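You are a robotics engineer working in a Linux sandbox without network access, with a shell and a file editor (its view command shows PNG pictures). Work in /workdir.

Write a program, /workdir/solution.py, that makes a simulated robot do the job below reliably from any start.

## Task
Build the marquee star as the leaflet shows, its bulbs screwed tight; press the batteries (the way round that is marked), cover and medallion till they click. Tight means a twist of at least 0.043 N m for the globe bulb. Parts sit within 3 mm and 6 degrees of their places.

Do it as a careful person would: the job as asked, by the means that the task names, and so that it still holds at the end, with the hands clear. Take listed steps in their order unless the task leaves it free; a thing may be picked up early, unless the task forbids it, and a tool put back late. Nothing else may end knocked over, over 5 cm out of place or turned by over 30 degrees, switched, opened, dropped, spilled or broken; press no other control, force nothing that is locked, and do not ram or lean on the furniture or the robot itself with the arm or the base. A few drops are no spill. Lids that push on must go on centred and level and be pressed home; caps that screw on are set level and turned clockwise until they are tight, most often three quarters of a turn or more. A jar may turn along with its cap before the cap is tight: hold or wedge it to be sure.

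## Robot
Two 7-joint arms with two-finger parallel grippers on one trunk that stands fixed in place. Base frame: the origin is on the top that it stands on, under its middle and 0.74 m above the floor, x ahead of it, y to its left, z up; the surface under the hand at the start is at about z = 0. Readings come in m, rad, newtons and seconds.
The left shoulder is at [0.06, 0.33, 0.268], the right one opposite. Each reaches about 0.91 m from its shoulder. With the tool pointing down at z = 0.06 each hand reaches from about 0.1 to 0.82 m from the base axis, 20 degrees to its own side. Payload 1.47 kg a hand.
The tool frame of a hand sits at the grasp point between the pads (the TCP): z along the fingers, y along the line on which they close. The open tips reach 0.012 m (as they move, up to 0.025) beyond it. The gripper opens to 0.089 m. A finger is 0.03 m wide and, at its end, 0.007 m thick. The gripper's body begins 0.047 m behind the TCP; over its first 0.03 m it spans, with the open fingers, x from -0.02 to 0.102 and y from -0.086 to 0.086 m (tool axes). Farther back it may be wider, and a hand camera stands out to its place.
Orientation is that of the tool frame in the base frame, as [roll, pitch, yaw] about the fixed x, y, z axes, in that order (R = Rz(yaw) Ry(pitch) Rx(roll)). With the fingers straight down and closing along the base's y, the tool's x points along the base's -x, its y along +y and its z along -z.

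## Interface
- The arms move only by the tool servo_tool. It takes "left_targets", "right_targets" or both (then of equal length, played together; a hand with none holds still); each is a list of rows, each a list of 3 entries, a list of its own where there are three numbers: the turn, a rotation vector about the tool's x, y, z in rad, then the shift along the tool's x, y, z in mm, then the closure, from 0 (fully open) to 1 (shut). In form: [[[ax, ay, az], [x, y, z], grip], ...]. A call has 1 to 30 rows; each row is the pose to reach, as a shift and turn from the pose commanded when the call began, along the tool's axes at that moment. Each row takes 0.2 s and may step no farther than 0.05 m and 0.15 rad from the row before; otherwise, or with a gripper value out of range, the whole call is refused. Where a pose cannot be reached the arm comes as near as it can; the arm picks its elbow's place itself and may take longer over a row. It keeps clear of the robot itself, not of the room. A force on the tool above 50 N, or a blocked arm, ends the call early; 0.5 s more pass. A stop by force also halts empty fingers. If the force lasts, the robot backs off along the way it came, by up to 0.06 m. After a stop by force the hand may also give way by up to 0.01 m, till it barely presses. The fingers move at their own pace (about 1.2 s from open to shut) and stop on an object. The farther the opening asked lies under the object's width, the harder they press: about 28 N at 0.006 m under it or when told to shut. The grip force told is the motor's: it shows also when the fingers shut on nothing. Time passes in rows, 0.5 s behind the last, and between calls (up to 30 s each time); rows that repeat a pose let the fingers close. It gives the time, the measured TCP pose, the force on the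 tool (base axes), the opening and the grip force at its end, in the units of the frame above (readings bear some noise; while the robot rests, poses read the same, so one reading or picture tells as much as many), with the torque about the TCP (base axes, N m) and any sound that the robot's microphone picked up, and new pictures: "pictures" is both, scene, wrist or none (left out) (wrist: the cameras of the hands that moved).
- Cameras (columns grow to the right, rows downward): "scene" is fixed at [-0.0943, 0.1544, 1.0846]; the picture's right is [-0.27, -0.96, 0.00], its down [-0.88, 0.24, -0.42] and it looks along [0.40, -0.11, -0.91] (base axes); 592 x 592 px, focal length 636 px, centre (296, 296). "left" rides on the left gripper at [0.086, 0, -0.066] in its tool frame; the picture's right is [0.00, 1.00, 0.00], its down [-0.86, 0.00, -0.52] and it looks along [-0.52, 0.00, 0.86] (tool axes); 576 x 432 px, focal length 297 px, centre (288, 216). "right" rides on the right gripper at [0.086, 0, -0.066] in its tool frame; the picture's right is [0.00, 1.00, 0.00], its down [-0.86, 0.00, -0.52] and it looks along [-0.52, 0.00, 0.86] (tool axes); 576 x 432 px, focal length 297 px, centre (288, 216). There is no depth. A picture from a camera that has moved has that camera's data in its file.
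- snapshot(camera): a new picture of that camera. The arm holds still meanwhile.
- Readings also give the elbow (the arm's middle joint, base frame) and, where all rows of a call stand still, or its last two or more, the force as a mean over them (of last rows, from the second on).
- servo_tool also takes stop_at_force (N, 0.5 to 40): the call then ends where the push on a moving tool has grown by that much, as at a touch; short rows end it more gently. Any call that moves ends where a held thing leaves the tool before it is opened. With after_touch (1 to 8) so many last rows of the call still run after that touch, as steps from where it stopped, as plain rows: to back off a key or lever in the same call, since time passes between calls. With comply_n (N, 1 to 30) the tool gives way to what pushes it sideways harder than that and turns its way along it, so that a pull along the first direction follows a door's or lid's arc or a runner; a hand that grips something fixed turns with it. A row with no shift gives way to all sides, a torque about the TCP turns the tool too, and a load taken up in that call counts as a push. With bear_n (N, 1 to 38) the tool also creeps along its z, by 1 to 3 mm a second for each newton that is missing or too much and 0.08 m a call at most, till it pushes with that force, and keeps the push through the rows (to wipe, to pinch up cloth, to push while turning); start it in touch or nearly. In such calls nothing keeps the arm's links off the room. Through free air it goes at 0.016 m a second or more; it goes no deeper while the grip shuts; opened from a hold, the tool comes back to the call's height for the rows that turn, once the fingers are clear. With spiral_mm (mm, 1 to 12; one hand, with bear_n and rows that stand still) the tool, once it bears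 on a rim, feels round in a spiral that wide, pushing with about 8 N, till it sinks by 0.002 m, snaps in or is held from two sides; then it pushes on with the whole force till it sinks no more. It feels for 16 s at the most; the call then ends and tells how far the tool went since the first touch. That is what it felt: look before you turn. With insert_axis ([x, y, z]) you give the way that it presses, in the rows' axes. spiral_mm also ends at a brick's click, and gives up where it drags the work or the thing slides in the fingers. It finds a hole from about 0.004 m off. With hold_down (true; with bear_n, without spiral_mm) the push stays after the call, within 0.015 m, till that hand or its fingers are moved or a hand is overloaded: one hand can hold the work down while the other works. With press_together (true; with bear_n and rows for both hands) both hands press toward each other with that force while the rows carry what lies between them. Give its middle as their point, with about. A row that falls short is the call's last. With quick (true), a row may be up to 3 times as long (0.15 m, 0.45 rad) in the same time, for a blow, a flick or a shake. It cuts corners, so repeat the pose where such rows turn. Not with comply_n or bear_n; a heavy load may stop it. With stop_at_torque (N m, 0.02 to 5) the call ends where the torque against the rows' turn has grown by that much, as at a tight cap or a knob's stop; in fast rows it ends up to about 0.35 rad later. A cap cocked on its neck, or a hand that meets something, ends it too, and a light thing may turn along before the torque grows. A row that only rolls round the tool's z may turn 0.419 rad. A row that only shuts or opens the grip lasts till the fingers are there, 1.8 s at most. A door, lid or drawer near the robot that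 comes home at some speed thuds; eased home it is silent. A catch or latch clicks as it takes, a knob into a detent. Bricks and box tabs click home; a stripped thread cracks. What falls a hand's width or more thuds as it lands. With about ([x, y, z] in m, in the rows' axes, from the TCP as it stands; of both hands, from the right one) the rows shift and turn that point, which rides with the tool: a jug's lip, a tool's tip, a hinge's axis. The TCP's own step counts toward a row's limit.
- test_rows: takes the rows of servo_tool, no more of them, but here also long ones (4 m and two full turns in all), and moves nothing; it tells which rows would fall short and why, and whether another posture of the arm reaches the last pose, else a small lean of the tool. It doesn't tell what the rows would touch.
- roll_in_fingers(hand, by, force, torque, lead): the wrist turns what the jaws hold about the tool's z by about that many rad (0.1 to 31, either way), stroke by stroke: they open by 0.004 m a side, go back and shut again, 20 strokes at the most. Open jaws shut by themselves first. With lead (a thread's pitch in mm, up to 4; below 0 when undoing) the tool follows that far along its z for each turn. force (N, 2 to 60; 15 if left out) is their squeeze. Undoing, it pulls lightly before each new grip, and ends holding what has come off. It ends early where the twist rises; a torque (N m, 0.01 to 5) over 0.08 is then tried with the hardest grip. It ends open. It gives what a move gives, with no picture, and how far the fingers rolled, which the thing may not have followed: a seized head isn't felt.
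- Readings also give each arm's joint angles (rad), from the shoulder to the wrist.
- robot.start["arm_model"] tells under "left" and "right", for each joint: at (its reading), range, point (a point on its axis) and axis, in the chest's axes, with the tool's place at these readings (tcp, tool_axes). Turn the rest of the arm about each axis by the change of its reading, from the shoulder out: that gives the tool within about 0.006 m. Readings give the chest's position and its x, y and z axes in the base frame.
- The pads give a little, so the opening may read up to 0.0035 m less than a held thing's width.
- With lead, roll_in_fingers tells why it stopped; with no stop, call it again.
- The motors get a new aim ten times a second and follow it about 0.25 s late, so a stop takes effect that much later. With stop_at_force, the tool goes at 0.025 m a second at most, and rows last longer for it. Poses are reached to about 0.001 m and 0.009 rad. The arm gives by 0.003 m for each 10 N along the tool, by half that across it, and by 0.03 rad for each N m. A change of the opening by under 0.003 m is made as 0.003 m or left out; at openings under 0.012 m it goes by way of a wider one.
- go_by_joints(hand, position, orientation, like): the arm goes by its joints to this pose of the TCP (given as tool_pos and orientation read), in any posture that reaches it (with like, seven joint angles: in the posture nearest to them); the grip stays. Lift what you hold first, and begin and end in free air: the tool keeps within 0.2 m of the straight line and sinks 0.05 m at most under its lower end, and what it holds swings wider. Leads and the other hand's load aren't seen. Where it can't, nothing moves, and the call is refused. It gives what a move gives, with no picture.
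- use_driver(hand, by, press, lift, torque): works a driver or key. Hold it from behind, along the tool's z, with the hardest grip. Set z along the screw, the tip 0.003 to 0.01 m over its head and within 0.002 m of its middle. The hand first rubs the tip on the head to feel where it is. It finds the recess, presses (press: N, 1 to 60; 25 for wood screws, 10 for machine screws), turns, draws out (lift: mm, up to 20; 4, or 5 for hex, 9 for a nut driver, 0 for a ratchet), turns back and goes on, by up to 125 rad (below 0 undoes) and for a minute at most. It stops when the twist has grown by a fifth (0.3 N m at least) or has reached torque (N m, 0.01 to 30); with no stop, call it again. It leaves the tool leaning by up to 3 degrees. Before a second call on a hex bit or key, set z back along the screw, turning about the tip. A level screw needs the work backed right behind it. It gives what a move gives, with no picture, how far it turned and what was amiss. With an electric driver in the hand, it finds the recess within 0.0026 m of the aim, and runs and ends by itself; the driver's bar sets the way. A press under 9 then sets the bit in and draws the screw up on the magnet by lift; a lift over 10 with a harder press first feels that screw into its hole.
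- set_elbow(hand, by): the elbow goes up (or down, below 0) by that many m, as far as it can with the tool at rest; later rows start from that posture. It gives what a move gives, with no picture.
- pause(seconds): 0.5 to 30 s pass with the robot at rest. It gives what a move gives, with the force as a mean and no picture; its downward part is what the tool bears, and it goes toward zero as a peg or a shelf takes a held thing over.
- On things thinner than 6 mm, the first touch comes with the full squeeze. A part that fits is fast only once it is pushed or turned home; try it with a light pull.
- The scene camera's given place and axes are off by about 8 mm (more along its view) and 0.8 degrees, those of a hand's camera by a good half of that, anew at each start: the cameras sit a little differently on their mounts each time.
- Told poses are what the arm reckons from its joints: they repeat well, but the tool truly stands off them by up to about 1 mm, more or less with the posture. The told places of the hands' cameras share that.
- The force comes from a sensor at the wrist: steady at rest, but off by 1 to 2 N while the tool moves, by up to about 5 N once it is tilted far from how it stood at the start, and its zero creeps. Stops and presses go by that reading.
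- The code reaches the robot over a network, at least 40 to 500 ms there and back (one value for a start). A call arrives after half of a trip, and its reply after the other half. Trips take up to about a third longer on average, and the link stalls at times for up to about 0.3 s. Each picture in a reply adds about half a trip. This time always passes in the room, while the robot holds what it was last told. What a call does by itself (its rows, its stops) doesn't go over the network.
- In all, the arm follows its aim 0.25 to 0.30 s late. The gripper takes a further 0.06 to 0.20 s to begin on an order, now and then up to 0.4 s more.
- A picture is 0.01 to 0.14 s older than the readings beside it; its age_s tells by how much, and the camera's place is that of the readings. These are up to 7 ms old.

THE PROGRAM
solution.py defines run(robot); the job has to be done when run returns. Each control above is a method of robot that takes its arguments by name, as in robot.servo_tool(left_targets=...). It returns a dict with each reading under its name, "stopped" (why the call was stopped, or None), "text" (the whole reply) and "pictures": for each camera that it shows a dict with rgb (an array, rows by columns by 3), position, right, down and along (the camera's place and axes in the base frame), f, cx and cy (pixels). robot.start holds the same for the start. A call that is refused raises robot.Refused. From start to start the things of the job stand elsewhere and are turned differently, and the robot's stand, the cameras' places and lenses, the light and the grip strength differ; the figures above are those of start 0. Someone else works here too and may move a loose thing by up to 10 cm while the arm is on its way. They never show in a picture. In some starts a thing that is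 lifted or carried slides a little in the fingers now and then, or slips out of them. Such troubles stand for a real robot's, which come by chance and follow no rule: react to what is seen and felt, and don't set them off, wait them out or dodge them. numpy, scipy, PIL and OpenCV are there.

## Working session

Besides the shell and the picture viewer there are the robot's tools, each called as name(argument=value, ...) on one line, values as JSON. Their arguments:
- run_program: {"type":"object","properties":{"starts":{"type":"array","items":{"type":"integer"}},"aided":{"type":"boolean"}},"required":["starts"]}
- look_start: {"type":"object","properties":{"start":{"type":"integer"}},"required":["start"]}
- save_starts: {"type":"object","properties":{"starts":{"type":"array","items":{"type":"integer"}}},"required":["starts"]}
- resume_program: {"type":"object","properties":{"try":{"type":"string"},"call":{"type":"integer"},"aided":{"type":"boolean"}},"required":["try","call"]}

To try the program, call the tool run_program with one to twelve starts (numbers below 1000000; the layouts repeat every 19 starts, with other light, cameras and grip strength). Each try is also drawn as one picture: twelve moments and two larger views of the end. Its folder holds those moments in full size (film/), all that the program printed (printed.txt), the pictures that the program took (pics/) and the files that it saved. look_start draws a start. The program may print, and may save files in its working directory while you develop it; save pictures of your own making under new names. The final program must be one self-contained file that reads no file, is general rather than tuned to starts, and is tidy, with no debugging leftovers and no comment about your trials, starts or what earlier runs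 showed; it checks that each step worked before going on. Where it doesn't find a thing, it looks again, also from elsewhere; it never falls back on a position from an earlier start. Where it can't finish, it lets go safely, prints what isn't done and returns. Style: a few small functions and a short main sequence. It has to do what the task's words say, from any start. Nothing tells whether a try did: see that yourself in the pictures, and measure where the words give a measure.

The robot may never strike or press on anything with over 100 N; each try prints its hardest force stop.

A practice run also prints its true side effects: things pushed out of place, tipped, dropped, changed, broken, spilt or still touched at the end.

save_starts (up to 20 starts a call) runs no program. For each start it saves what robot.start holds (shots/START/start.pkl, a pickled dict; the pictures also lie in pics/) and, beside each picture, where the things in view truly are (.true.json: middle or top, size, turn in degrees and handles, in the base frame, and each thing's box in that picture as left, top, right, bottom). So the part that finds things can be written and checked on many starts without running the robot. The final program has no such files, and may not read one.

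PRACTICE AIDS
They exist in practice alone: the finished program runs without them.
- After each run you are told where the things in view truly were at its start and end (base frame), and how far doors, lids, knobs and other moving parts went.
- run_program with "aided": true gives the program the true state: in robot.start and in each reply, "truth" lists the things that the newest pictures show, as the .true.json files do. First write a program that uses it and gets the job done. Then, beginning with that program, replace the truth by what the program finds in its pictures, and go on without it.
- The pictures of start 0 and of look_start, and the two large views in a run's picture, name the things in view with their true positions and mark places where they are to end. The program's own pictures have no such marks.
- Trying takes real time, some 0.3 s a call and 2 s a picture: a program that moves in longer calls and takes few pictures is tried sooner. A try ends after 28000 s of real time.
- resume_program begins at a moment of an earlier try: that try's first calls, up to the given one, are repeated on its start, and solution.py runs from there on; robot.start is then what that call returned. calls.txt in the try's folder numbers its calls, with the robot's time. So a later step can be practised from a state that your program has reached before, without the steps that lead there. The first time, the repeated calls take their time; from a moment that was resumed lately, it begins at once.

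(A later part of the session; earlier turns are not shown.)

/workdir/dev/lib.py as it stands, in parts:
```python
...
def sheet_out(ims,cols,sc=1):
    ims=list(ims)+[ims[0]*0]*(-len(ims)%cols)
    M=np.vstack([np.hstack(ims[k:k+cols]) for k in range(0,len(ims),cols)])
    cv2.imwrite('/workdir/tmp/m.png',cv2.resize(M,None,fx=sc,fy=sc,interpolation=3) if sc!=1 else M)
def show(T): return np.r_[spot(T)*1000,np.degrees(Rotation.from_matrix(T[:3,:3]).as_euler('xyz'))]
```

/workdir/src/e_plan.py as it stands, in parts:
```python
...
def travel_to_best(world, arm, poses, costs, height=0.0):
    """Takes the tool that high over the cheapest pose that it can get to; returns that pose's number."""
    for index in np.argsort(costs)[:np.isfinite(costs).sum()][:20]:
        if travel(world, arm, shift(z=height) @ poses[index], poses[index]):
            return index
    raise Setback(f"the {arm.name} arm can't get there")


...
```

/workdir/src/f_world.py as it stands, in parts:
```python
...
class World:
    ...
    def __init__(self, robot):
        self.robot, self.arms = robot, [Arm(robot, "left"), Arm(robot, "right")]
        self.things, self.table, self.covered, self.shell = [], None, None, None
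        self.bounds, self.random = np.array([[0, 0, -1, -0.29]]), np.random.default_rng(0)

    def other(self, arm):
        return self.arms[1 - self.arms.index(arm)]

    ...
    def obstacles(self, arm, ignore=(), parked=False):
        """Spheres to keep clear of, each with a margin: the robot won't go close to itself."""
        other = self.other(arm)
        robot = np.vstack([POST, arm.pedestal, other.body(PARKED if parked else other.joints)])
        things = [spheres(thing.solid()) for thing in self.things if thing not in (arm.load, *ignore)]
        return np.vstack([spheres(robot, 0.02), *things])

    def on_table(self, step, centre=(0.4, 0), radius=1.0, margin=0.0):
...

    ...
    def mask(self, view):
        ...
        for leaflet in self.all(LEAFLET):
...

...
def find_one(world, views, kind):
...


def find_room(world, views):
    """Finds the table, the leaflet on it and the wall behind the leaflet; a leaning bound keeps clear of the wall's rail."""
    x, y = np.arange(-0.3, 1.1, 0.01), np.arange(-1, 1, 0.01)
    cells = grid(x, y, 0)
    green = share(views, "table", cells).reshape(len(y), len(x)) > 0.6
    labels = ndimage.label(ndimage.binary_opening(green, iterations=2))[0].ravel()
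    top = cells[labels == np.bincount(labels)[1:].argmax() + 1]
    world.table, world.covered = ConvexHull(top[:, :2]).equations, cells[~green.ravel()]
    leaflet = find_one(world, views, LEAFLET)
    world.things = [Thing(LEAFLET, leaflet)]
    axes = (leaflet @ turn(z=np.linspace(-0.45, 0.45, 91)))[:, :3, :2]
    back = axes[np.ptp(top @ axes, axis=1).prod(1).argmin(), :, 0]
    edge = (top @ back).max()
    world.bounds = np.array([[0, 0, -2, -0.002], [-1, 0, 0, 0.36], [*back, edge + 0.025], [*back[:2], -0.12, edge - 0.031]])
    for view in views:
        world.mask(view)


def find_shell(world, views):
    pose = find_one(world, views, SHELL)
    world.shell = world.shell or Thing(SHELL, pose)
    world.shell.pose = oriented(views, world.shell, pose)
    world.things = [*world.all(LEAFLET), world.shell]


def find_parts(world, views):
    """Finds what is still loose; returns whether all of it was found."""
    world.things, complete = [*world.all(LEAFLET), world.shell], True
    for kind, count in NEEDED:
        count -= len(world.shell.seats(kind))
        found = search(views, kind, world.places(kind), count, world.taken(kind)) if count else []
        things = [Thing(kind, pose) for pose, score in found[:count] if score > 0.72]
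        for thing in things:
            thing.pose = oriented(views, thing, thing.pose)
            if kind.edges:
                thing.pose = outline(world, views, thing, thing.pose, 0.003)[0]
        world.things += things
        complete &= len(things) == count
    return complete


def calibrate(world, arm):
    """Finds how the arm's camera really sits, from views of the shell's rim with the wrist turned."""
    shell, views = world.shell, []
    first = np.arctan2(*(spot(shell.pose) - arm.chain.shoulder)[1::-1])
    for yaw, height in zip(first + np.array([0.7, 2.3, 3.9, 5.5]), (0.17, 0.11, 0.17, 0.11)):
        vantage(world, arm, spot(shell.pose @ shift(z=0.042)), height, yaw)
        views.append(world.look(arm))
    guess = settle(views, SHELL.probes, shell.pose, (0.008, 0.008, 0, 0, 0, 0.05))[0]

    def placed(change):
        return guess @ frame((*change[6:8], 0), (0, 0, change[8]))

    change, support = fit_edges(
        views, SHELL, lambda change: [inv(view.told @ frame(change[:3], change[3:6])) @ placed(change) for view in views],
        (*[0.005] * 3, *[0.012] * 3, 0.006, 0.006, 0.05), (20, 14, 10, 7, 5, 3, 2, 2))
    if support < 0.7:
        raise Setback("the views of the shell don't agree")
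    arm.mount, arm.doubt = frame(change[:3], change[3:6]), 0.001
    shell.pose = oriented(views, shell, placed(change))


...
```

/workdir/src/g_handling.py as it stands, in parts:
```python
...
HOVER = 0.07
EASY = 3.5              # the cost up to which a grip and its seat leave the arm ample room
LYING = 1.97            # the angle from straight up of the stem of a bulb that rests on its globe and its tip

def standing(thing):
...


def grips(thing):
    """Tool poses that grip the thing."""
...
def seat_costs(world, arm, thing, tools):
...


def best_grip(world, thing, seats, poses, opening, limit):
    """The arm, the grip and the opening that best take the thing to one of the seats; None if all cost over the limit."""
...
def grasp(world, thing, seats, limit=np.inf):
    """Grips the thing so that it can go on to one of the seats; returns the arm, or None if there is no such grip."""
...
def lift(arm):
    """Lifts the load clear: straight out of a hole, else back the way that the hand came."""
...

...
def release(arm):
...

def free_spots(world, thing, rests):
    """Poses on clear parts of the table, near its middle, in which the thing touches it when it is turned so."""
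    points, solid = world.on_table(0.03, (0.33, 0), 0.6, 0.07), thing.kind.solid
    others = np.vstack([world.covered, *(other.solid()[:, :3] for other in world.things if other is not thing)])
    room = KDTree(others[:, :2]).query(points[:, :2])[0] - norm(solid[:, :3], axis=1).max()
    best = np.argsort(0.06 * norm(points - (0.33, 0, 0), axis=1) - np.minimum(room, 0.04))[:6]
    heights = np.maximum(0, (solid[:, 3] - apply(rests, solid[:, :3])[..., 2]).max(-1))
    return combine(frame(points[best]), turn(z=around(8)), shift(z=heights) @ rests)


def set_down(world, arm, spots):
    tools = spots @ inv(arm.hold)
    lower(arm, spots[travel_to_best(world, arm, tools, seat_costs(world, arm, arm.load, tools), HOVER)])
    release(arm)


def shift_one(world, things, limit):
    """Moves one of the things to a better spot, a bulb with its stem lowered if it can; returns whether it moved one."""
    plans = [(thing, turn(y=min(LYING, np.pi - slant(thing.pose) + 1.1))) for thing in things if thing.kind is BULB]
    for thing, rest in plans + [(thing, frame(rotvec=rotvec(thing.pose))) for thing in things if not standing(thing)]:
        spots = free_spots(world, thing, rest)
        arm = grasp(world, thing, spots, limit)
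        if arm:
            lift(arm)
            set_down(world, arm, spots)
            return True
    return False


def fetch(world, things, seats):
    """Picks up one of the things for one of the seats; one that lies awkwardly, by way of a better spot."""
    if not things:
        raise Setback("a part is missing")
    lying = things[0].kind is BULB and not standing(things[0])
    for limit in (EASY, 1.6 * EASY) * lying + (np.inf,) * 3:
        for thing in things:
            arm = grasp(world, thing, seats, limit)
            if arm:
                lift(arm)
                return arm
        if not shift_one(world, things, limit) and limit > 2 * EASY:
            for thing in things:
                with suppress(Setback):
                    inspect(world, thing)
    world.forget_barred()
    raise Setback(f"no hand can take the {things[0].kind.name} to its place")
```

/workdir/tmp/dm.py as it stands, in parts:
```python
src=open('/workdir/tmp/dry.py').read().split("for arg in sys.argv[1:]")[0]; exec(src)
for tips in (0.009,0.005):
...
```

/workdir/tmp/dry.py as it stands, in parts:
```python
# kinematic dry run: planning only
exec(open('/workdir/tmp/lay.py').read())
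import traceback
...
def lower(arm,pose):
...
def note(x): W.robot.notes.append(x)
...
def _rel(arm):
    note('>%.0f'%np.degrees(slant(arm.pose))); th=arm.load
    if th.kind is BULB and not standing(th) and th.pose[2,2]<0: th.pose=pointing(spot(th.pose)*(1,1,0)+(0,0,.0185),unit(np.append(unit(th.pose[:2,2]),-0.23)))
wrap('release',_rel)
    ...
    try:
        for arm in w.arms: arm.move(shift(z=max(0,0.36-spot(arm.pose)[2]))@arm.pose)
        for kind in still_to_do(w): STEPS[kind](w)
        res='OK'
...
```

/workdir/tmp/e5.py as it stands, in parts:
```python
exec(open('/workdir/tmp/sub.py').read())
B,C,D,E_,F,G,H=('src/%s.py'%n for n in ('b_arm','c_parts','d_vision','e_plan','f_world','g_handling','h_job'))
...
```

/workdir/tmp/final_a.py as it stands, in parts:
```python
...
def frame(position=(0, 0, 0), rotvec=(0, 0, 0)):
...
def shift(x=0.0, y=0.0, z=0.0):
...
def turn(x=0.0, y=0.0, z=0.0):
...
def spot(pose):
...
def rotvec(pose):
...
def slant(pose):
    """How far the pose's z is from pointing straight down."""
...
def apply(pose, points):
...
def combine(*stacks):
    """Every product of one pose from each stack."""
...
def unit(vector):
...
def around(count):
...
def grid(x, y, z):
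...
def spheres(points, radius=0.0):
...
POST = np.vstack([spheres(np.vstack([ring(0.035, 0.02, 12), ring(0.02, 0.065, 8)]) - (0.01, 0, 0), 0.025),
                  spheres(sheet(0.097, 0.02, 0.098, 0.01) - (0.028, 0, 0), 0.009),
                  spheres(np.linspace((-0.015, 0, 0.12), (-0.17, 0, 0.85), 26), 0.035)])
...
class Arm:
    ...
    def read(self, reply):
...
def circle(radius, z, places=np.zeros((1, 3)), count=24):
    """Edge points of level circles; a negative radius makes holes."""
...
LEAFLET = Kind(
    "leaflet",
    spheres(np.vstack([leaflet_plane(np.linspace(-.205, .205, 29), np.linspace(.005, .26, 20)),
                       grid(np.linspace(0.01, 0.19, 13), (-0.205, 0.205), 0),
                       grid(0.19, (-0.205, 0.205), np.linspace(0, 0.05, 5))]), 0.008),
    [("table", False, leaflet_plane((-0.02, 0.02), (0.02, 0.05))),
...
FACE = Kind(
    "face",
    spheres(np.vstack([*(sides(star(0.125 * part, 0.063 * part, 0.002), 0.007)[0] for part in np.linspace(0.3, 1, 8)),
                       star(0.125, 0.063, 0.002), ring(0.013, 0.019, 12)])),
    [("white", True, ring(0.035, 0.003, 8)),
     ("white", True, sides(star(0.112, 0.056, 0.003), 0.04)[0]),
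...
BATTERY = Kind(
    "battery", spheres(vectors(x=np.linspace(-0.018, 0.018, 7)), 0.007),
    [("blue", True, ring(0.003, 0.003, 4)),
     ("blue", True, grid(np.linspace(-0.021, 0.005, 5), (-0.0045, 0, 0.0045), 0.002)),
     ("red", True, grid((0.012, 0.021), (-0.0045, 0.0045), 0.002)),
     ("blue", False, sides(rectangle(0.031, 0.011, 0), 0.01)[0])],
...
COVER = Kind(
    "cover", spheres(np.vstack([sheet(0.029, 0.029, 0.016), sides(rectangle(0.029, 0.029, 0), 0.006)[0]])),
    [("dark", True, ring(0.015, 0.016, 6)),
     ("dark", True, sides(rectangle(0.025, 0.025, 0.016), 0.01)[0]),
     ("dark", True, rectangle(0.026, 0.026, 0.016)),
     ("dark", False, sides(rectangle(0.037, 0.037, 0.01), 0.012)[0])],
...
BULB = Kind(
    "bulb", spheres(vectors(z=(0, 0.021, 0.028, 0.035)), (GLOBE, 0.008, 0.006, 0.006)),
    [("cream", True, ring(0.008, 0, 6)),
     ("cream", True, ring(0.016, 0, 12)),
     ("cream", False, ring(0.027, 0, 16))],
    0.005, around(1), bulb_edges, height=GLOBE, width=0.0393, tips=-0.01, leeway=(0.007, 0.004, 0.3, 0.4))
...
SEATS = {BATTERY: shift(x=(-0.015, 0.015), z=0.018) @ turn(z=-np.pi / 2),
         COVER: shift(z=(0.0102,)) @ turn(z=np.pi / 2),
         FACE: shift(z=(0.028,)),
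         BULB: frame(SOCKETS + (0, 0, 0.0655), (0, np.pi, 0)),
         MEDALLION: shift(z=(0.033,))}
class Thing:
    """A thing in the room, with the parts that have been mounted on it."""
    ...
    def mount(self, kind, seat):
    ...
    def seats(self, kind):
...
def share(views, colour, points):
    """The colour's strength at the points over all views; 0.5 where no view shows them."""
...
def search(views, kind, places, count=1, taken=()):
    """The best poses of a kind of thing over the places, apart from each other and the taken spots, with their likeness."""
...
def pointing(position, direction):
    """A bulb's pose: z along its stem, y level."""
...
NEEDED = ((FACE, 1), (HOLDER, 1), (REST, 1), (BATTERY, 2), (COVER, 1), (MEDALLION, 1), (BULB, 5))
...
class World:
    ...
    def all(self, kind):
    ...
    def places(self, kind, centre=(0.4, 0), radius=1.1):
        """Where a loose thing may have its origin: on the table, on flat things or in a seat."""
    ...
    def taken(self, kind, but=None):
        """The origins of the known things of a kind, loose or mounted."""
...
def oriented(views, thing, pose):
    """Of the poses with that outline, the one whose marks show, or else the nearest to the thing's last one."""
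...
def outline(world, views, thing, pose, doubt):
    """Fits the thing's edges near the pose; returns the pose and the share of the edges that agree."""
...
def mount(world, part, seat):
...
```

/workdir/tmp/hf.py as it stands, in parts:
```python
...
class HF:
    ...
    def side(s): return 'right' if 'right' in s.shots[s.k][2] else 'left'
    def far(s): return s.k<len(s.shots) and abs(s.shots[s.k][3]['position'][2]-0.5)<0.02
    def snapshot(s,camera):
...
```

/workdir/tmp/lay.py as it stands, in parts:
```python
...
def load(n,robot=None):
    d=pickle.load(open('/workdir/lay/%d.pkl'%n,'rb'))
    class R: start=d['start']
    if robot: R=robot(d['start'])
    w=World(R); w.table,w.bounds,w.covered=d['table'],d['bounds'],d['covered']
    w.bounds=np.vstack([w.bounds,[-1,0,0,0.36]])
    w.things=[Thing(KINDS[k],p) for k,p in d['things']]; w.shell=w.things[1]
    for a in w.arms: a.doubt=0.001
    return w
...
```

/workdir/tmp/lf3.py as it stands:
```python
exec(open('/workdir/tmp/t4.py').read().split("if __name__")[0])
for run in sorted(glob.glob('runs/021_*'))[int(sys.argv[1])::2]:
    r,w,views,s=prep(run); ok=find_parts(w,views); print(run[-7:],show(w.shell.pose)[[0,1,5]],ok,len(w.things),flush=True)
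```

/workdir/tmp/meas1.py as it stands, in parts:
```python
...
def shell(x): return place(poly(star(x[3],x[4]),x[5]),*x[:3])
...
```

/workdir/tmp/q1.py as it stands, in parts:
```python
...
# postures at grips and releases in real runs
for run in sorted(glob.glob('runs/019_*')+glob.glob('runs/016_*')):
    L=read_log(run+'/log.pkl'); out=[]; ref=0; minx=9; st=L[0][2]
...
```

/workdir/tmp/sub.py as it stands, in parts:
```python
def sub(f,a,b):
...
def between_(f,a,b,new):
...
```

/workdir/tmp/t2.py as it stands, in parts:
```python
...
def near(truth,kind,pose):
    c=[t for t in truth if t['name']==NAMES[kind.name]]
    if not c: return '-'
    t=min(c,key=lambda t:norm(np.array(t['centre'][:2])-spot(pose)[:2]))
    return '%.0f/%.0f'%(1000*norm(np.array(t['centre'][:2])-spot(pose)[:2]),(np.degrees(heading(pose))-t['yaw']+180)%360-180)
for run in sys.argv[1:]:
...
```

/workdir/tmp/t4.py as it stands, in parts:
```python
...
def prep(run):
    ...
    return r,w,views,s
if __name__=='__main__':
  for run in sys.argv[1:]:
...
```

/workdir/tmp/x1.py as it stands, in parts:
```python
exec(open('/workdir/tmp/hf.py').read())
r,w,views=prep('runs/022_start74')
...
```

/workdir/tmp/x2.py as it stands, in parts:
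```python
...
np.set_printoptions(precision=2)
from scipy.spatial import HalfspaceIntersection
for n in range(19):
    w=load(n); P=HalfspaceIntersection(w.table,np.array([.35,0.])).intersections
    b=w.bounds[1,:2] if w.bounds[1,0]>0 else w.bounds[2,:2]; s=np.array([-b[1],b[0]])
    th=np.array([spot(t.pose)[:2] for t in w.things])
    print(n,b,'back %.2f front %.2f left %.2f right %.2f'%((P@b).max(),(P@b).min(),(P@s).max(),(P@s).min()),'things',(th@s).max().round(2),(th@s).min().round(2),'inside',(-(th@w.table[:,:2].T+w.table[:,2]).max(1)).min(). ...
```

```bash
cd /workdir && export OMP_NUM_THREADS=1 OPENBLAS_NUM_THREADS=1; cat > tmp/x3.py <<'EOF'
exec(open('/workdir/tmp/t4.py').read().split("if __name__")[0])
runs=sorted(glob.glob('runs/021_*')+glob.glob('runs/019_*')+glob.glob('runs/020_*'))[int(sys.argv[1])::2]
for run in runs:
    try: r,w,views,s=prep(run)
    except Exception as e: print(run,'skip',repr(e)[:80]); continue
    w.things=[*w.all(LEAFLET),w.shell]; out=[]
    for kind,count in NEEDED:
        found=search(views,kind,w.places(kind),count+2,w.taken(kind)); things=[]; s=kind.name[-6:]+':'
        for pose,score in found:
            if score<0.55: continue
            t=Thing(kind,pose); t.pose=oriented(views,t,pose); sup=1
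            if kind.edges: t.pose,sup=outline(w,views,t,t.pose,0.003)
            things.append(t); s+=' %.0f/%.0f'%(score*100,sup*100)+('!' if len(things)>count else '')
        w.things+=things[:count]; out.append(s)
    print(run[-11:],' '.join(out),flush=True)
EOF
(python tmp/x3.py 0 > tmp/a.txt 2>&1 &  python tmp/x3.py 1 > tmp/b.txt 2>&1; wait); cat tmp/a.txt tmp/b.txt
```

```text
019_start35 face: 98/85 77/14! 76/15! 76/16! 75/13! holder: 99/76 85/25! 85/26! 84/18! 82/43! y rest: 97/100 77/100! 76/100! 76/100! 73/100! attery: 90/59 85/71 cover: 98/83 81/27! 75/20! 70/23! 64/28! allion: 95/70 bulb: 99/70 98/71 98/62 98/71 97/79 61/56! 60/52!
019_start37 face: 99/93 76/15! 76/13! 75/14! 75/12! holder: 99/83 87/25! 85/58! 82/15! 81/45! y rest: 97/100 77/100! 76/100! 76/100! 75/100! attery: 91/72 89/55 57/38! cover: 94/95 81/25! 79/27! 77/13! 77/10! allion: 94/86 bulb: 99/84 99/77 99/88 99/77 98/74 59/52!
019_start39 face: 99/94 77/15! 77/15! 76/14! 76/14! holder: 95/84 81/41! 81/25! 81/46! 79/16! y rest: 95/100 78/100! 76/100! 76/100! 75/100! attery: 88/48 88/57 cover: 91/89 78/31! 77/18! 77/16! 76/28! allion: 88/78 63/15! 62/14! bulb: 98/77 97/94 96/89 95/87 89/96 62/63! 57/62!
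019_start42 face: 99/94 77/15! 76/15! 76/14! 76/13! holder: 99/93 85/34! 81/51! 80/22! 79/20! y rest: 96/100 79/100! 78/100! 76/100! 72/100! attery: 91/54 88/53 cover: 97/87 83/14! 78/10! 77/14! 76/11! allion: 94/93 bulb: 99/90 99/88 99/86 98/89 97/89
019_start49 face: 98/88 76/13! 76/14! 76/13! 75/15! holder: 99/95 85/61! 85/35! 82/53! 81/45! y rest: 96/100 78/100! 77/100! 77/100! 77/100! attery: 94/50 92/70 56/44! cover: 97/74 81/17! 76/10! 75/10! 72/12! allion: 89/64 61/21! bulb: 99/67 99/83 98/76 98/72 96/75 60/39! 59/49!
019_start51 face: 97/99 75/14! 75/14! 75/15! 74/14! holder: 99/97 85/64! 85/34! 81/52! 81/48! y rest: 98/100 78/100! 77/100! 77/100! 77/100! attery: 92/75 91/76 59/44! cover: 97/70 81/14! 77/10! 74/12! 69/12! allion: 90/92 bulb: 99/91 99/93 98/84 98/92 98/76
runs/020_start42 skip FileNotFoundError(2, 'No such file or directory')
runs/020_start53 skip FileNotFoundError(2, 'No such file or directory')
021_start57 face: 94/97 75/13! 74/15! 74/16! 72/14! holder: 99/76 85/25! 84/51! 81/39! 80/40! y rest: 97/100 78/100! 78/100! 76/100! 75/100! attery: 92/57 90/63 cover: 98/73 81/17! 78/11! 77/11! 75/14! allion: 94/84 bulb: 98/91 98/77 97/87 96/72 95/97
021_start59 face: 92/71 75/13! 74/12! 74/15! 73/11! holder: 99/76 85/31! 85/57! 81/39! 81/44! y rest: 97/100 78/100! 77/100! 77/100! 76/100! attery: 90/65 85/49 cover: 93/49 81/24! 77/20! 71/25! 66/19! allion: 89/71 bulb: 99/67 99/73 98/73 98/73 98/67
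021_start61 face: 99/91 76/14! 76/13! 76/14! 73/13! holder: 99/89 85/32! 81/46! 81/17! 81/52! y rest: 96/100 78/100! 78/100! 78/100! 73/100! attery: 93/77 89/74 cover: 98/97 80/16! 77/18! 72/23! 70/16! allion: 93/86 bulb: 99/72 99/90 98/75 98/88 97/77 63/60! 60/31! 56/21!
021_start63 face: 98/81 78/12! 77/12! 76/9! 76/10! holder: 99/80 85/26! 84/28! 80/21! 79/16! y rest: 97/100 79/100! 77/100! 77/100! 76/100! attery: 91/54 86/58 cover: 96/73 76/10! 74/10! 74/11! 73/13! allion: 95/70 bulb: 99/71 99/72 98/80 98/78 98/84
021_start65 face: 98/84 76/13! 76/14! 75/12! 75/16! holder: 99/96 85/51! 85/32! 82/49! 81/26! y rest: 97/100 77/100! 76/100! 73/100! 69/100! attery: 92/73 86/72 cover: 98/88 82/22! 77/22! 71/19! 70/22! allion: 91/84 bulb: 99/80 99/76 98/92 98/74 98/94 57/55!
021_start72 face: 98/98 76/14! 76/16! 75/14! 75/14! holder: 99/88 86/61! 85/27! 82/50! 80/27! y rest: 92/100 75/100! 73/100! 73/100! 71/100! attery: 93/68 90/73 cover: 99/87 74/12! 72/15! 72/14! 69/13! allion: 87/83 bulb: 99/89 98/89 97/82 97/79 97/82
019_start36 face: 99/89 76/14! 76/15! 75/15! 75/14! holder: 99/89 85/29! 81/42! 81/25! 78/21! y rest: 97/100 78/100! 77/100! 76/100! 75/100! attery: 90/58 89/59 cover: 96/75 82/26! 77/23! 74/16! 70/16! allion: 92/88 bulb: 99/86 99/87 99/70 99/90 98/67 58/56!
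019_start38 face: 99/83 77/14! 77/15! 76/13! 75/12! holder: 99/83 85/30! 85/60! 82/50! 80/42! y rest: 97/100 78/100! 76/100! 75/100! 75/100! attery: 93/63 91/57 cover: 97/76 81/20! 76/21! 72/12! 70/23! allion: 92/73 62/13! 61/19! bulb: 98/80 98/85 98/74 97/89 96/97 58/41!
019_start41 face: 99/93 76/13! 76/16! 75/16! 75/14! holder: 99/99 86/70! 85/34! 82/65! 81/23! y rest: 98/100 79/100! 77/100! 76/100! 76/100! attery: 92/80 91/76 cover: 97/81 74/22! 69/12! 67/15! 66/11! allion: 94/96 bulb: 99/93 99/87 99/94 99/91 97/90
019_start43 face: 91/71 75/11! 74/12! 73/14! 72/12! holder: 99/74 85/26! 84/54! 81/34! 81/44! y rest: 98/100 77/100! 76/100! 76/100! 75/100! attery: 89/51 82/64 61/31! 57/22! cover: 98/90 81/16! 78/13! 77/11! 73/11! allion: 98/80 59/4! bulb: 99/51 98/51 98/48 97/46 95/71 58/44!
019_start50 face: 97/78 76/13! 75/12! 75/14! 74/14! holder: 99/69 85/20! 84/24! 82/41! 78/13! y rest: 97/100 78/100! 78/100! 76/100! 76/100! attery: 94/55 85/50 cover: 90/60 81/24! 78/21! 76/21! 75/10! allion: 86/64 bulb: 99/70 98/69 98/66 97/68 96/77 60/43!
019_start53 face: 98/100 76/16! 75/15! 75/15! 75/14! holder: 99/100 85/66! 85/31! 82/15! 81/50! y rest: 92/100 76/100! 73/100! 73/100! 72/100! attery: 91/68 91/74 65/13! cover: 98/97 82/17! 78/12! 76/12! 73/11! allion: 87/94 bulb: 99/90 99/90 98/93 98/95 97/94
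runs/020_start43 skip FileNotFoundError(2, 'No such file or directory')
021_start56 face: 99/91 76/14! 76/14! 75/15! 74/13! holder: 99/76 86/22! 84/23! 82/14! 80/42! y rest: 96/100 77/100! 76/100! 76/100! 75/100! attery: 90/55 86/52 cover: 94/82 81/20! 78/35! 78/25! 75/21! allion: 93/72 bulb: 99/74 99/71 98/71 98/65 97/58
021_start58 face: 99/88 78/11! 77/12! 76/11! 76/11! holder: 95/70 81/21! 80/36! 79/21! 79/11! y rest: 95/100 77/100! 76/100! 76/100! 75/100! attery: 90/53 86/57 cover: 91/82 78/15! 77/26! 77/27! 77/27! allion: 81/47 bulb: 98/86 97/69 97/70 94/62 87/80 60/66! 55/21!
021_start60 face: 99/94 76/14! 75/15! 75/13! 75/13! holder: 99/90 86/32! 82/62! 81/21! 80/9! y rest: 99/100 79/100! 77/100! 76/100! 75/100! attery: 91/64 88/53 cover: 97/67 69/15! 67/10! 64/19! 64/12! allion: 97/94 bulb: 99/95 99/86 98/80 98/82 97/83 59/60! 58/59!
021_start62 face: 98/96 76/17! 76/14! 76/16! 75/14! holder: 99/74 85/52! 81/20! 81/40! 81/37! y rest: 97/100 78/100! 77/100! 77/100! 75/100! attery: 83/63 80/58 56/45! cover: 97/74 81/25! 77/23! 73/22! 68/14! allion: 97/75 bulb: 99/80 98/86 98/77 97/77 97/68
021_start64 face: 97/78 76/14! 76/13! 75/12! 74/11! holder: 99/89 85/33! 85/32! 82/22! 81/53! y rest: 97/100 78/100! 77/100! 77/100! 77/100! attery: 88/72 86/63 56/40! cover: 98/73 82/13! 74/10! 72/11! 68/7! allion: 93/81 bulb: 99/77 99/84 98/62 98/78 98/88 56/53!
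021_start68 face: 97/80 75/13! 75/14! 75/15! 73/15! holder: 99/90 84/61! 81/50! 81/22! 80/18! y rest: 97/100 77/100! 77/100! 77/100! 77/100! attery: 87/58 86/50 cover: 96/64 78/16! 78/11! 77/15! 75/10! allion: 78/76 61/11! 61/12! bulb: 95/72 95/84 93/75 86/83 86/88
```

```bash
cd /workdir && export OMP_NUM_THREADS=1 OPENBLAS_NUM_THREADS=1; cat > tmp/x4.py <<'EOF'
exec(open('/workdir/tmp/hf.py').read())
import os
ims=[]
for n in range(19):
    runs=[r for r in sorted(glob.glob('runs/01[5-9]_*')+glob.glob('runs/02*')) if int(r.split('start')[1])%19==n and glob.glob(r+'/pics/0[0-3]?_left.png')]
    run=runs[-1]
    X,Y=np.meshgrid(np.linspace(1.1,-0.4,200),np.linspace(1.2,-1.2,320),indexing='ij'); P=np.stack([X,Y,0*X],-1)
    acc=np.zeros((200,320,3)); wt=np.zeros((200,320,1))+1e-9
    for f in sorted(glob.glob(run+'/pics/0[0-3]?_*.png')):
        if 'scene' in f or '/000' in f or not os.path.exists(f[:-4]+'.json'): continue
        j=json.load(open(f[:-4]+'.json'))
        if abs(j['position'][2]-.5)>.02: continue
        im=cv2.imread(f); L=(P-j['position'])@np.array([j['right'],j['down'],j['along']]).T
        uv=L[...,:2]/np.maximum(L[...,2:],.01)*j['f']+(j['cx'],j['cy']); ok=(uv[...,0]>0)&(uv[...,0]<575)&(uv[...,1]>0)&(uv[...,1]<330)
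        s=cv2.remap(im,uv[...,0].astype('f4'),uv[...,1].astype('f4'),1); k=(ok/np.maximum(norm(L,axis=-1),.1)**8)[...,None]; acc+=s*k; wt+=k
    o=(acc/wt).astype('u1'); cv2.putText(o,str(n),(2,14),0,.5,(0,255,255),1); cv2.circle(o,(160,147),3,(0,0,255),-1); ims.append(o)
sheet_out(ims,4)
EOF
python tmp/x4.py
```

```text
(no output)
```

View /workdir/tmp/m.png

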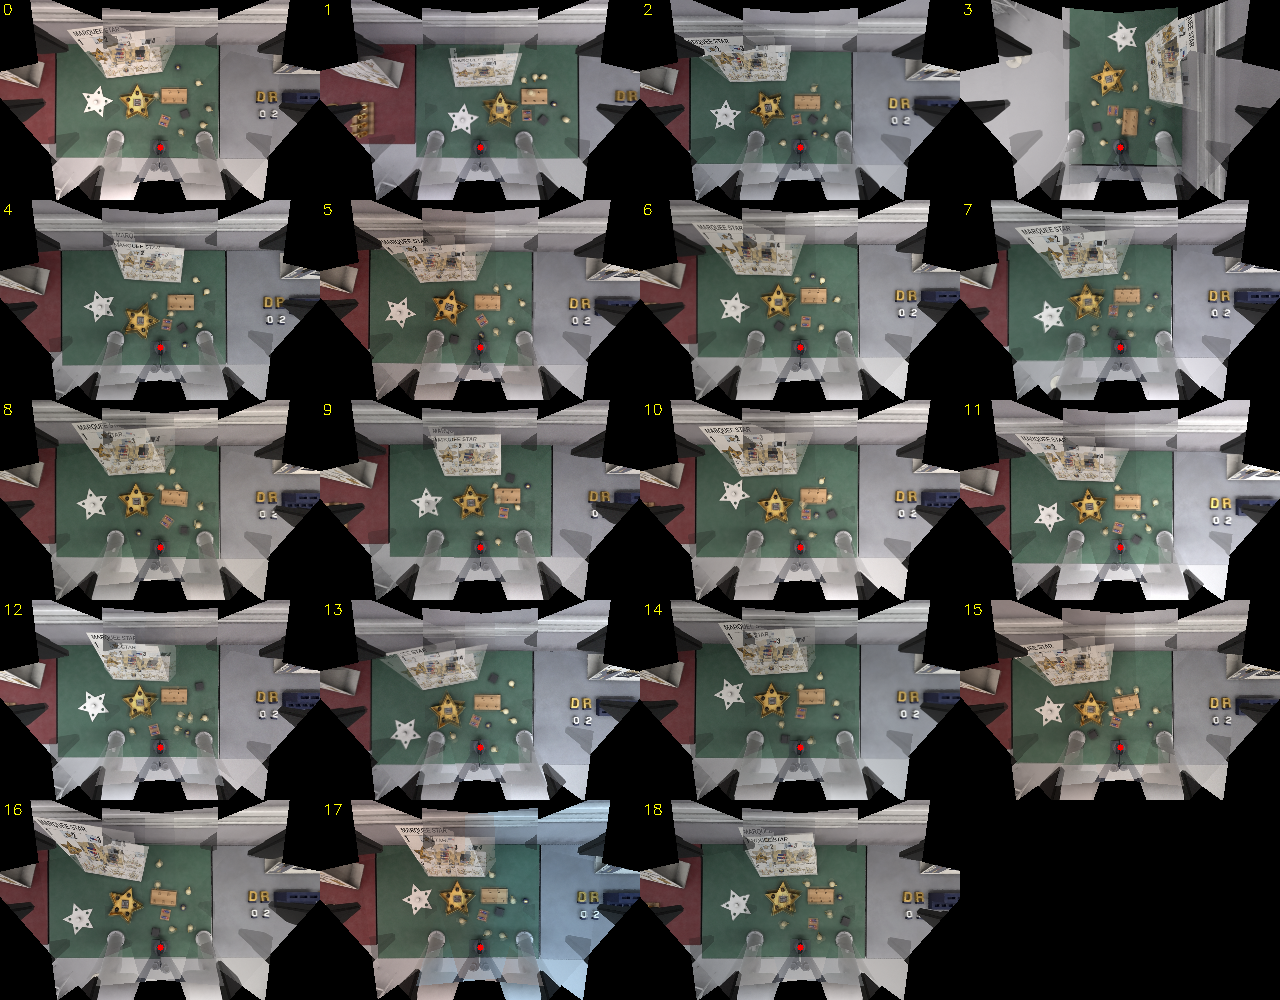

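```bash
cd /workdir && cp -r src tmp/src_a && cat > tmp/e1.py <<'EOF'
exec(open('/workdir/tmp/sub.py').read())
F='src/f_world.py'; G='src/g_handling.py'
sub(F,'''        self.bounds, self.random = np.array([[0, 0, -1, -0.29]]), np.random.default_rng(0)
''','''        self.bounds, self.beside = np.array([[0, 0, -1, -0.29]]), np.zeros((0, 4))
        self.random = np.random.default_rng(0)
''')
sub(F,'''np.vstack([spheres(robot, 0.02), *things])''','''np.vstack([spheres(robot, 0.02), spheres(self.beside), *things])''')
between_(F,'def find_room','def find_shell','''def fence(world, top, axes):
    """Keeps the arms off the wall behind the table, its rail, and whatever stands on the tables to either side."""
    back, low, high = axes[:, 0], (top @ axes).min(0), (top @ axes).max(0)
    world.bounds = np.array([[0, 0, -2, -0.002], [-1, 0, 0, 0.36], [*back, high[0] + 0.025], [*back[:2], -0.12, high[0] - 0.031]])
    beyond = np.array([0.115, 0.2, 0.29])
    block = grid(np.arange(low[0], high[0], 0.06), np.r_[low[1] - beyond, high[1] + beyond], (0.03, 0.12, 0.21))
    world.beside = spheres(block @ axes.T, 0.07)


def find_room(world, views):
    """Finds the table and the leaflet, which stands at its back."""
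    x, y = np.arange(-0.3, 1.1, 0.01), np.arange(-1, 1, 0.01)
    cells = grid(x, y, 0)
    green = share(views, "table", cells).reshape(len(y), len(x)) > 0.6
    labels = ndimage.label(ndimage.binary_opening(green, iterations=2))[0].ravel()
    top = cells[labels == np.bincount(labels)[1:].argmax() + 1]
    world.table, world.covered = ConvexHull(top[:, :2]).equations, cells[~green.ravel()]
    leaflet = find_one(world, views, LEAFLET)
    world.things = [Thing(LEAFLET, leaflet)]
    axes = (leaflet @ turn(z=np.linspace(-0.45, 0.45, 91)))[:, :3, :3]
    fence(world, top, axes[np.ptp(top @ axes[..., :2], axis=1).prod(1).argmin()])
    for view in views:
        world.mask(view)


''')
between_(F,'def find_parts','def calibrate','''def candidates(world, views, kind, count):
    """Up to so many things of a kind whose colours and edges both fit, the best first."""
    found = []
    for pose, score in search(views, kind, world.places(kind), count, world.taken(kind)):
        if score > 0.7:
            thing = Thing(kind, pose)
            pose = thing.pose = oriented(views, thing, pose)
            thing.pose, support = outline(world, views, thing, pose, 0.003) if kind.edges else (pose, 0.55)
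            found.append((score + support / 2, thing))
    return [thing for merit, thing in sorted(found, key=lambda entry: -entry[0])[:count] if merit > 1]


def find_parts(world, views):
    """Finds what is still loose; returns whether all of it was found."""
    world.things, complete = [*world.all(LEAFLET), world.shell], True
    for kind, count in NEEDED:
        count -= len(world.shell.seats(kind))
        world.things += candidates(world, views, kind, count) if count else []
        complete &= len(world.all(kind)) == count
    return complete


''')
between_(G,'def free_spots','def fetch','''def free_spots(world, thing, rests):
    """Poses, spread over clear parts of the table near its middle, in which the thing touches it when it is turned so."""
    points, solid = world.on_table(0.03, (0.33, 0), 0.6, 0.07), thing.kind.solid
    others = np.vstack([world.covered, *(other.solid()[:, :3] for other in world.things if other is not thing)])
    room = KDTree(others[:, :2]).query(points[:, :2])[0] - norm(solid[:, :3], axis=1).max()
    costs = 0.06 * norm(points - (0.33, 0, 0), axis=1) - np.minimum(room, 0.04) + (room < min(0.02, room.max() - 0.005))
    best = [spot(thing.pose)]
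    for _ in range(7):
        costs += 0.04 * (norm((points - best[-1])[:, :2], axis=1) < 0.1)
        best.append(points[costs.argmin()])
    heights = np.maximum(0, (solid[:, 3] - apply(rests, solid[:, :3])[..., 2]).max(-1))
    return combine(frame(best[1:]), turn(z=around(8)), shift(z=heights) @ rests)


def set_down(world, arm, spots, seats=None):
    """Sets the load down on one of the spots; if there are seats, on one from which it can be taken on to them."""
    kind, tools = arm.load.kind, spots @ inv(arm.hold)
    costs = seat_costs(world, arm, arm.load, tools)
    for limit, index in product(() if seats is None else (EASY, FAIR), np.argsort(costs)[:np.isfinite(costs).sum()]):
        there = Thing(kind, spots[index])
        if best_grip(world, there, seats, grips(there), kind.width + 0.014, limit):
            costs[index] = 0
            break
    lower(arm, spots[travel_to_best(world, arm, tools, costs, HOVER)])
    release(arm)


def shift_one(world, things, seats, limit):
    """Moves one of the things to a better spot, a bulb with its stem lowered if it can; returns whether it moved one."""
    plans = [(thing, turn(y=min(LYING, np.pi - slant(thing.pose) + 1.1))) for thing in things if thing.kind is BULB]
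    for thing, rest in plans + [(thing, frame(rotvec=rotvec(thing.pose))) for thing in things if not standing(thing)]:
        spots = free_spots(world, thing, rest)
        arm = grasp(world, thing, spots, limit)
        if arm:
            lift(arm)
            set_down(world, arm, spots, seats)
            return True
    return False


''')
sub(G,'(EASY, 1.6 * EASY) * lying','(EASY, FAIR) * lying')
sub(G,'if not shift_one(world, things, limit) and limit > 2 * EASY:','if not shift_one(world, things, seats, limit) and limit > FAIR:')
sub(G,'''EASY = 3.5              # the cost up to which a grip and its seat leave the arm ample room
''','''EASY, FAIR = 3.5, 5.6   # the costs up to which a grip and its seat leave the arm ample and fair room
''')
sub('tmp/lay.py','''    w.bounds=np.vstack([w.bounds,[-1,0,0,0.36]])
''','''    from scipy.spatial import HalfspaceIntersection
    P=HalfspaceIntersection(w.table,np.array([.35,0.])).intersections; b=w.bounds[1,:2] if w.bounds[1,0]>-0.5 else w.bounds[2,:2]
    fence(w,np.c_[P,0*P[:,0]],turn(z=np.arctan2(b[1],b[0]))[:3,:3])
    if __import__('os').environ.get('NOB'): w.beside=w.beside[:0]
''')
sub('tmp/dry.py','''    try:
        for arm in w.arms: arm.move''','''    if __import__('os').environ.get('POST'):
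        rng=np.random.default_rng(int(n)); B=w.all(BULB); th=B[0]
        for b in B[1:]: w.things.remove(b)
        for k in (BATTERY,COVER,FACE):
            w.things=[t for t in w.things if t.kind is not k]
            for s_ in SEATS[k]: w.shell.mount(k,s_)
        for s_ in SEATS[BULB][:4]: w.shell.mount(BULB,s_)
        for _ in range(500):
            P=pointing((rng.uniform(.04,.14),rng.uniform(-.12,.12),.0185),unit(np.append(unit(rng.normal(size=2)),-.23)))
            S=Thing(BULB,P).solid(); O=np.vstack([POST,*(a.pedestal for a in w.arms),*(o.solid() for o in w.things if o is not th)]); O=O[O[:,2]<0.11]
            if (cdist(S[:,:2],O[:,:2])-S[:,3:]-O[:,3]).min()>0.007: th.pose=P; break
        note(str(show(P)[[0,1,5]].round()))
    try:
        for arm in w.arms: arm.move''')
sub('tmp/dry.py',"note('>%.0f'%np.degrees(slant(arm.pose))); th=arm.load","note('>%.0f'%np.degrees(slant(arm.pose))); th=arm.load\n    if th.kind is BULB and not standing(th): note('@%.0f,%.0f'%tuple(spot(th.pose)[:2]*100))")
EOF
python tmp/e1.py; export OMP_NUM_THREADS=1 OPENBLAS_NUM_THREADS=1
(POST=1 python tmp/dry.py 17 0 1 2 3 4 5 6 7 8 > tmp/a.txt 2>&1 & POST=1 python tmp/dry.py 9 10 11 12 13 14 15 16 18 > tmp/b.txt 2>&1; wait); cat tmp/a.txt tmp/b.txt
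```

```text
17 OK 7s 105 [125.1 -81.1  67.] BUr54[2.0+0.6] >26 BUr0[0.0+0.1] .7 | MEr0[0.2+0.3] >0 | 
0 OK 10s 122 [ 121.1   99.1 -144.] SHIFT3.5 BUr0[0.0+0.2] >10 @36,-30 BUl29[1.0+1.6] >48 BUr0[0.0+0.1] .6 | MEr0[0.1+0.3] >0 | 
1 OK 10s 127 [ 91.1 108.1 104.] SHIFT3.5 BUr0[0.1+0.2] >10 @36,6 BUr29[0.6+1.5] >48 BUr0[0.1+0.2] .7 | MEr0[0.0+0.3] >0 | 
2 OK 10s 117 [100.1  55.1 -67.] SHIFT3.5 BUr14[0.8+0.6] >23 @45,-24 BUr29[1.1+1.5] >48 BUr0[0.0+0.2] .6 | MEl0[0.0+0.7] >0 | 
3 OK 14s 115 [ 49.1 -63.1 126.] SHIFT3.5 SHIFT5.6 BUl17*[3.3+1.4] >27 @42,24 BUl46[1.1+0.8] >31 BUl0[0.6+0.1] .6 | MEl14[0.3+0.3] >14 | 
4 OK 11s 128 [ 83.1  69.1 -56.] SHIFT3.5 BUr14[2.1+0.6] >23 @30,-33 BUl29[0.8+1.6] >48 BUr0[0.0+0.0] .6 | MEr14[1.9+0.3] >14 | 
5 OK 5s 102 [121.1  74.1 -59.] BUl54[1.6+0.6] >26 BUl0[0.0+0.1] .6 | MEl29[3.4+1.5] >29 | 
6 OK 22s 120 [ 107.1  -41.1 -114.] SHIFT3.5 SHIFT5.6 BUl46[1.3+1.6] NT1.3+1.6 >39 @3,-15 BUl63[1.8+1.7] >31 BUr0[0.0+0.1] .6 | MEr0[0.1+0.3] >0 | 
7 OK 7s 113 [103.1  95.1  73.] BUr46[1.3+1.0] >34 BUl0[0.0+0.0] .7 | MEr0[0.0+0.4] >0 | 
8 OK 6s 103 [ 73.1 117.1  14.] BUr46[1.1+1.1] >34 BUr0[0.0+0.1] .6 | MEr14[0.3+0.3] >14 | 
9 OK 7s 106 [127.1 -51.1 -22.] BUr37[0.8+1.1] >40 BUr0[0.1+0.0] .7 | MEr0[0.0+0.2] >0 | 
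10 OK 6s 109 [136.1 -70.1 -19.] BUr37[0.8+1.1] >40 BUr0[0.0+0.1] .7 | MEl0[0.1+0.3] >0 | 
11 OK 11s 128 [ 55.1 103.1 174.] SHIFT3.5 BUr14[1.6+0.6] >23 @45,-21 BUl46[1.3+1.1] >34 BUr0[0.0+0.1] .7 | MEl0[0.1+0.5] >0 | 
12 OK 11s 120 [  65.1  107.1 -136.] SHIFT3.5 BUr0[0.2+0.2] >10 @24,-3 BUr46[1.3+1.1] >34 BUr0[0.0+0.1] .7 | MEl14[0.6+0.3] >14 | 
13 OK 10s 128 [  48.1  107.1 -179.] SHIFT3.5 BUr14[1.1+0.6] >23 @36,-24 BUl29[0.7+1.6] >48 BUl0[0.0+0.1] .7 | MEr0[0.2+0.8] >0 | 
14 OK 6s 109 [123.1 -33.1  62.] BUr54[1.5+0.6] >26 BUr0[0.0+0.1] .7 | MEl0[0.2+0.2] >0 | 
15 OK 6s 105 [109.1  76.1  33.] BUr37[0.9+1.1] >40 BUr0[0.0+0.1] .6 | MEl14[0.3+0.3] >14 | 
16 OK 14s 123 [ 102.1 -115.1  146.] SHIFT3.5 BUl0[0.0+0.2] >10 @21,9 BUr29[1.4+1.6] >48 BUr0[0.0+0.1] .7 | MEl0[0.1+0.5] >0 | 
18 OK 7s 111 [137.1  15.1 -58.] BUl54[1.5+0.6] >23 BUr0[0.0+0.0] .7 | MEr0[0.0+0.3] >0 | 
```

```bash
cd /workdir && export OMP_NUM_THREADS=1 OPENBLAS_NUM_THREADS=1
(timeout 570 python tmp/dry.py 0 1 2 3 4 5 6 7 8 9 > tmp/a.txt 2>&1 & timeout 570 python tmp/dry.py 10 11 12 13 14 15 16 17 18 > tmp/b.txt 2>&1; wait); cat tmp/a.txt tmp/b.txt | sed -E 's/\[[0-9.+]*\]//g'
```

```text
0 OK 38s 511 BAr0 >0 | BAl0 >0 | COl0 >0 | FAl0 >0 | BUl37 >31 BUr0 .6 | BUr37 >33 BUr0 .6 | BUr37 >36 BUr0 .6 | BUr46 >23 BUr0 .6 | SHIFT3.5 SHIFT5.6 BUr29* >24 @36,-30 BUl29 >48 BUr0 .6 | MEr0 >0 | 
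1 OK 39s 527 BAl14 >14 | BAl14 >14 | COr29 >29 | FAr0 >0 | BUr0 .6 | BUr37 >33 BUr0 .6 | BUr37 >31 BUr0 .7 | BUr29 >46 BUr0 .7 | SHIFT3.5 BUr0 >2 @36,6 BUl37 >40 BUr0 .7 | MEr0 >0 | 
2 OK 55s 565 BAr0 >0 | BAr0 >0 | COr0 >0 | FAl0 >0 | BUr37 >27 BUr0 .6 | BUl37 >33 BUr0 .6 | SHIFT3.5 BUl14 >17 @48,0 BUl29 >48 BUl0 .6 | SHIFT3.5 BUl14 >19 @48,0 BUl29 >48 BUl0 .7 | SHIFT3.5 BUl0 >1 @48,0 BUr46 >31 BUr0 .6 | MEl0 >0 | 
3 OK 32s 539 BAl0 >0 | BAl0 >0 | COr14 >14 | FAr29 >29 | BUr37 >34 BUl0 .6 | BUl37 >34 BUl0 .6 | BUr29 >35 BUl0 .6 | SHIFT3.5 BUr0 >6 @36,-6 BUr46 >31 BUl0 .6 | SHIFT3.5 BUr29 >22 @36,-6 BUr46 >31 BUl0 .6 | MEl14 >14 | 
4 OK 38s 561 BAr0 >0 | BAr0 >0 | COl14 >14 | FAl0 >0 | BUr29 >42 BUl0 .6 | BUr14 >51 BUl0 .6 | BUr37 >33 BUl0 .7 | BUr46 >24 BUl0 .6 | SHIFT3.5 BUr37 >39 @30,3 BUr29 >50 BUl0 .6 | MEl29 >29 | 
5 OK 35s 535 BAr0 >0 | BAr0 >0 | COl0 >0 | FAl0 >0 | BUl37 >33 BUl0 .6 | BUr37 >31 BUr0 .6 | BUl37 >34 BUl0 .6 | BUl46 >25 BUl0 .6 | SHIFT3.5 BUl0 >1 @42,12 BUr29 >48 BUr0 .6 | MEl29 >29 | 
6 OK 36s 548 BAr0 >0 | BAl0 >0 | COr0 >0 | FAl0 >0 | BUr46 >29 BUr0 .6 | BUl37 >35 BUr0 .6 | BUr29 >48 BUr0 .6 | SHIFT3.5 BUl14 >14 @24,-18 BUr37 >40 BUr0 .6 | SHIFT3.5 BUl0 >6 @24,-18 BUr46 >34 BUr0 .6 | MEr0 >0 | 
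7 OK 38s 549 BAl0 >0 | BAl0 >0 | COl40 >40 | FAl0 >0 | BUl37 >35 BUl0 .7 | BUr37 >34 BUr0 .6 | BUl37 >29 BUl0 .7 | SHIFT3.5 BUr14 >13 @48,-30 BUr46 >31 BUr0 .6 | SHIFT3.5 BUr14 >14 @48,-30 BUr46 >31 BUr0 .6 | MEr0 >0 | 
8 OK 32s 516 BAl0 >0 | BAl0 >0 | COl14 >14 | FAl0 >0 | BUl46 >26 BUr0 .6 | BUr37 >34 BUr0 .6 | BUr37 >26 BUr0 .6 | SHIFT3.5 BUl37 >35 @24,3 BUr56* >27 BUr0 .6 | BUl29 >48 BUr0 .6 | MEr14 >14 | 
9 OK 65s 558 BAl0 >0 | BAl0 >0 | COr0 >0 | FAl0 >0 | BUr0 .7 | BUl29 >43 BUr0 .7 | SHIFT3.5 BUl0 >0 @45,24 BUl63 >27 BUr0 .7 | SHIFT3.5 BUl29 >21 @33,-39 BUr29 >48 BUr0 .7 | SHIFT3.5 BUr40* >36 BUr0 .7 | MEr0 >0 | 
10 OK 40s 564 BAl14 >14 | BAr0 >0 | COl0 >0 | FAl0 >0 | BUr37 >34 BUr0 .7 | BUl37 >32 BUr0 .7 | BUr37 >28 BUr0 .7 | SHIFT3.5 BUl0 >0 @45,27 BUl37 >40 BUr0 .7 | SHIFT3.5 BUr29 >25 @48,-27 BUr46 >31 BUr0 .7 | MEl0 >0 | 
11 OK 54s 564 BAl31* >31 | BAr0 >0 | COl0 >0 | FAl0 >0 | BUr46 >22 BUr0 .7 | BUl29 >40 BUl0 .7 | BUr46 >25 BUr0 .7 | NT2.6+0.1 SHIFT3.5 BUr0 >2 @45,-21 BUr46 >31 BUr0 .7 | SHIFT3.5 BUl14 >15 @48,-9 BUr46 >31 BUr0 .7 | MEl0 >0 | 
12 OK 45s 570 BAl29* >29 | BAr0 >0 | COr0 >0 | FAl0 >0 | BUr46 >25 BUr0 .7 | BUl37 >34 BUr0 .7 | BUr29 >44 BUr0 .7 | SHIFT3.5 BUl0 >4 @42,33 BUl46 >31 BUr0 .7 | SHIFT3.5 BUr14 >14 @33,-30 BUr46 >31 BUr0 .7 | MEl14 >14 | 
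13 OK 57s 566 BAr0 >0 | BAr0 >0 | COr0 >0 | FAl14 >14 | BUr37 >35 BUr0 .7 | BUr37 >32 BUr0 .7 | NT2.0+0.6 SHIFT3.5 BUl14 >16 @42,12 BUl46 >31 BUl0 .6 | NT2.0+0.6 SHIFT3.5 BUr14 NT1.9+0.4 >18 @36,-24 BUr46 >31 BUr0 .7 | NT2.0+0.6 SHIFT3.5 BUl29 >28 @42,12 BUl46 >31 BUl0 .7 | MEr0 >0 | 
14 OK 48s 571 BAr0 >0 | BAl0 >0 | COr0 >0 | FAl0 >0 | BUl37 >32 BUr0 .7 | BUl37 >34 BUr0 .7 | BUr29 >40 BUr0 .7 | SHIFT3.5 BUl37 >38 @48,9 BUl46 >31 BUr0 .7 | SHIFT3.5 SHIFT5.6 BUr37* >13 @24,-12 BUr46 >34 BUr0 .7 | MEl0 >0 | 
15 OK 49s 566 BAl29 >29 | BAr0 >0 | COl14 >14 | FAl0 >0 | BUl29 >42 BUl0 .6 | BUl37 >30 BUl0 .6 | SHIFT3.5 BUl0 >12 @42,12 BUl29 >48 BUl0 .6 | SHIFT3.5 BUr14 >33 @39,-24 BUr29 >48 BUr0 .6 | SHIFT3.5 SHIFT5.6 BUr37* >21 @39,-24 BUl29 >48 BUl0 .8 | MEl14 >14 | 
16 OK 35s 553 BAr0 >0 | BAr0 >0 | COr14 >14 | FAl0 >0 | BUr63 >27 BUr0 .7 | BUl37 >32 BUr0 .7 | BUl37 >35 BUl0 .7 | BUr46 >33 BUr0 .7 | SHIFT3.5 BUr14 >37 @33,-27 BUl29 >50 BUl0 .7 | MEl0 >0 | 
17 OK 27s 539 BAr0 >0 | BAl0 >0 | COl0 >0 | FAl0 >0 | BUl46 >28 BUr0 .7 | BUl37 >30 BUr0 .7 | BUr29 >38 BUr0 .7 | BUl29 >42 BUr0 .7 | BUl46 >26 BUr0 .7 | MEr0 >0 | 
18 OK 54s 574 BAl0 >0 | BAl0 >0 | COl29 >29 | FAl0 >0 | BUr37 >35 BUr0 .7 | BUl14 >50 BUr0 .7 | BUl29 >35 BUr0 .7 | NT1.4+0.9 NT1.9+0.4 SHIFT3.5 BUr0 >1 @27,-3 BUl37 >40 BUr0 .7 | NT1.4+0.9 NT1.9+0.4 SHIFT3.5 BUl14 >22 @30,30 BUr37 >40 BUr0 .7 | MEr0 >0 | 
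```

```bash
cd /workdir && export OMP_NUM_THREADS=1 OPENBLAS_NUM_THREADS=1; cat tmp/a.txt tmp/b.txt > tmp/with.txt
(NOB=1 timeout 570 python tmp/dry.py 0 1 2 3 4 5 6 7 8 9 > tmp/a.txt 2>&1 & NOB=1 timeout 570 python tmp/dry.py 10 11 12 13 14 15 16 17 18 > tmp/b.txt 2>&1; wait); cat tmp/a.txt tmp/b.txt > tmp/without.txt; for f in with without; do awk '{printf "%s:%s/%d/%d ", $1,$2,gsub(/@/,""),gsub(/NT/,"")}' tmp/$f.txt; echo; done
```

```text
0:OK/1/0 1:OK/1/0 2:OK/3/0 3:OK/2/0 4:OK/1/0 5:OK/1/0 6:OK/2/0 7:OK/2/0 8:OK/1/0 9:OK/2/0 10:OK/2/0 11:OK/2/1 12:OK/2/0 13:OK/3/4 14:OK/2/0 15:OK/3/0 16:OK/1/0 17:OK/0/0 18:OK/2/4 
0:OK/1/0 1:OK/1/0 2:OK/3/0 3:OK/2/0 4:OK/1/0 5:OK/0/0 6:OK/2/0 7:OK/2/0 8:OK/1/0 9:OK/2/0 10:OK/2/0 11:OK/2/1 12:OK/2/0 13:OK/3/4 14:OK/2/0 15:OK/3/0 16:OK/1/0 17:OK/0/0 18:OK/2/4 
```

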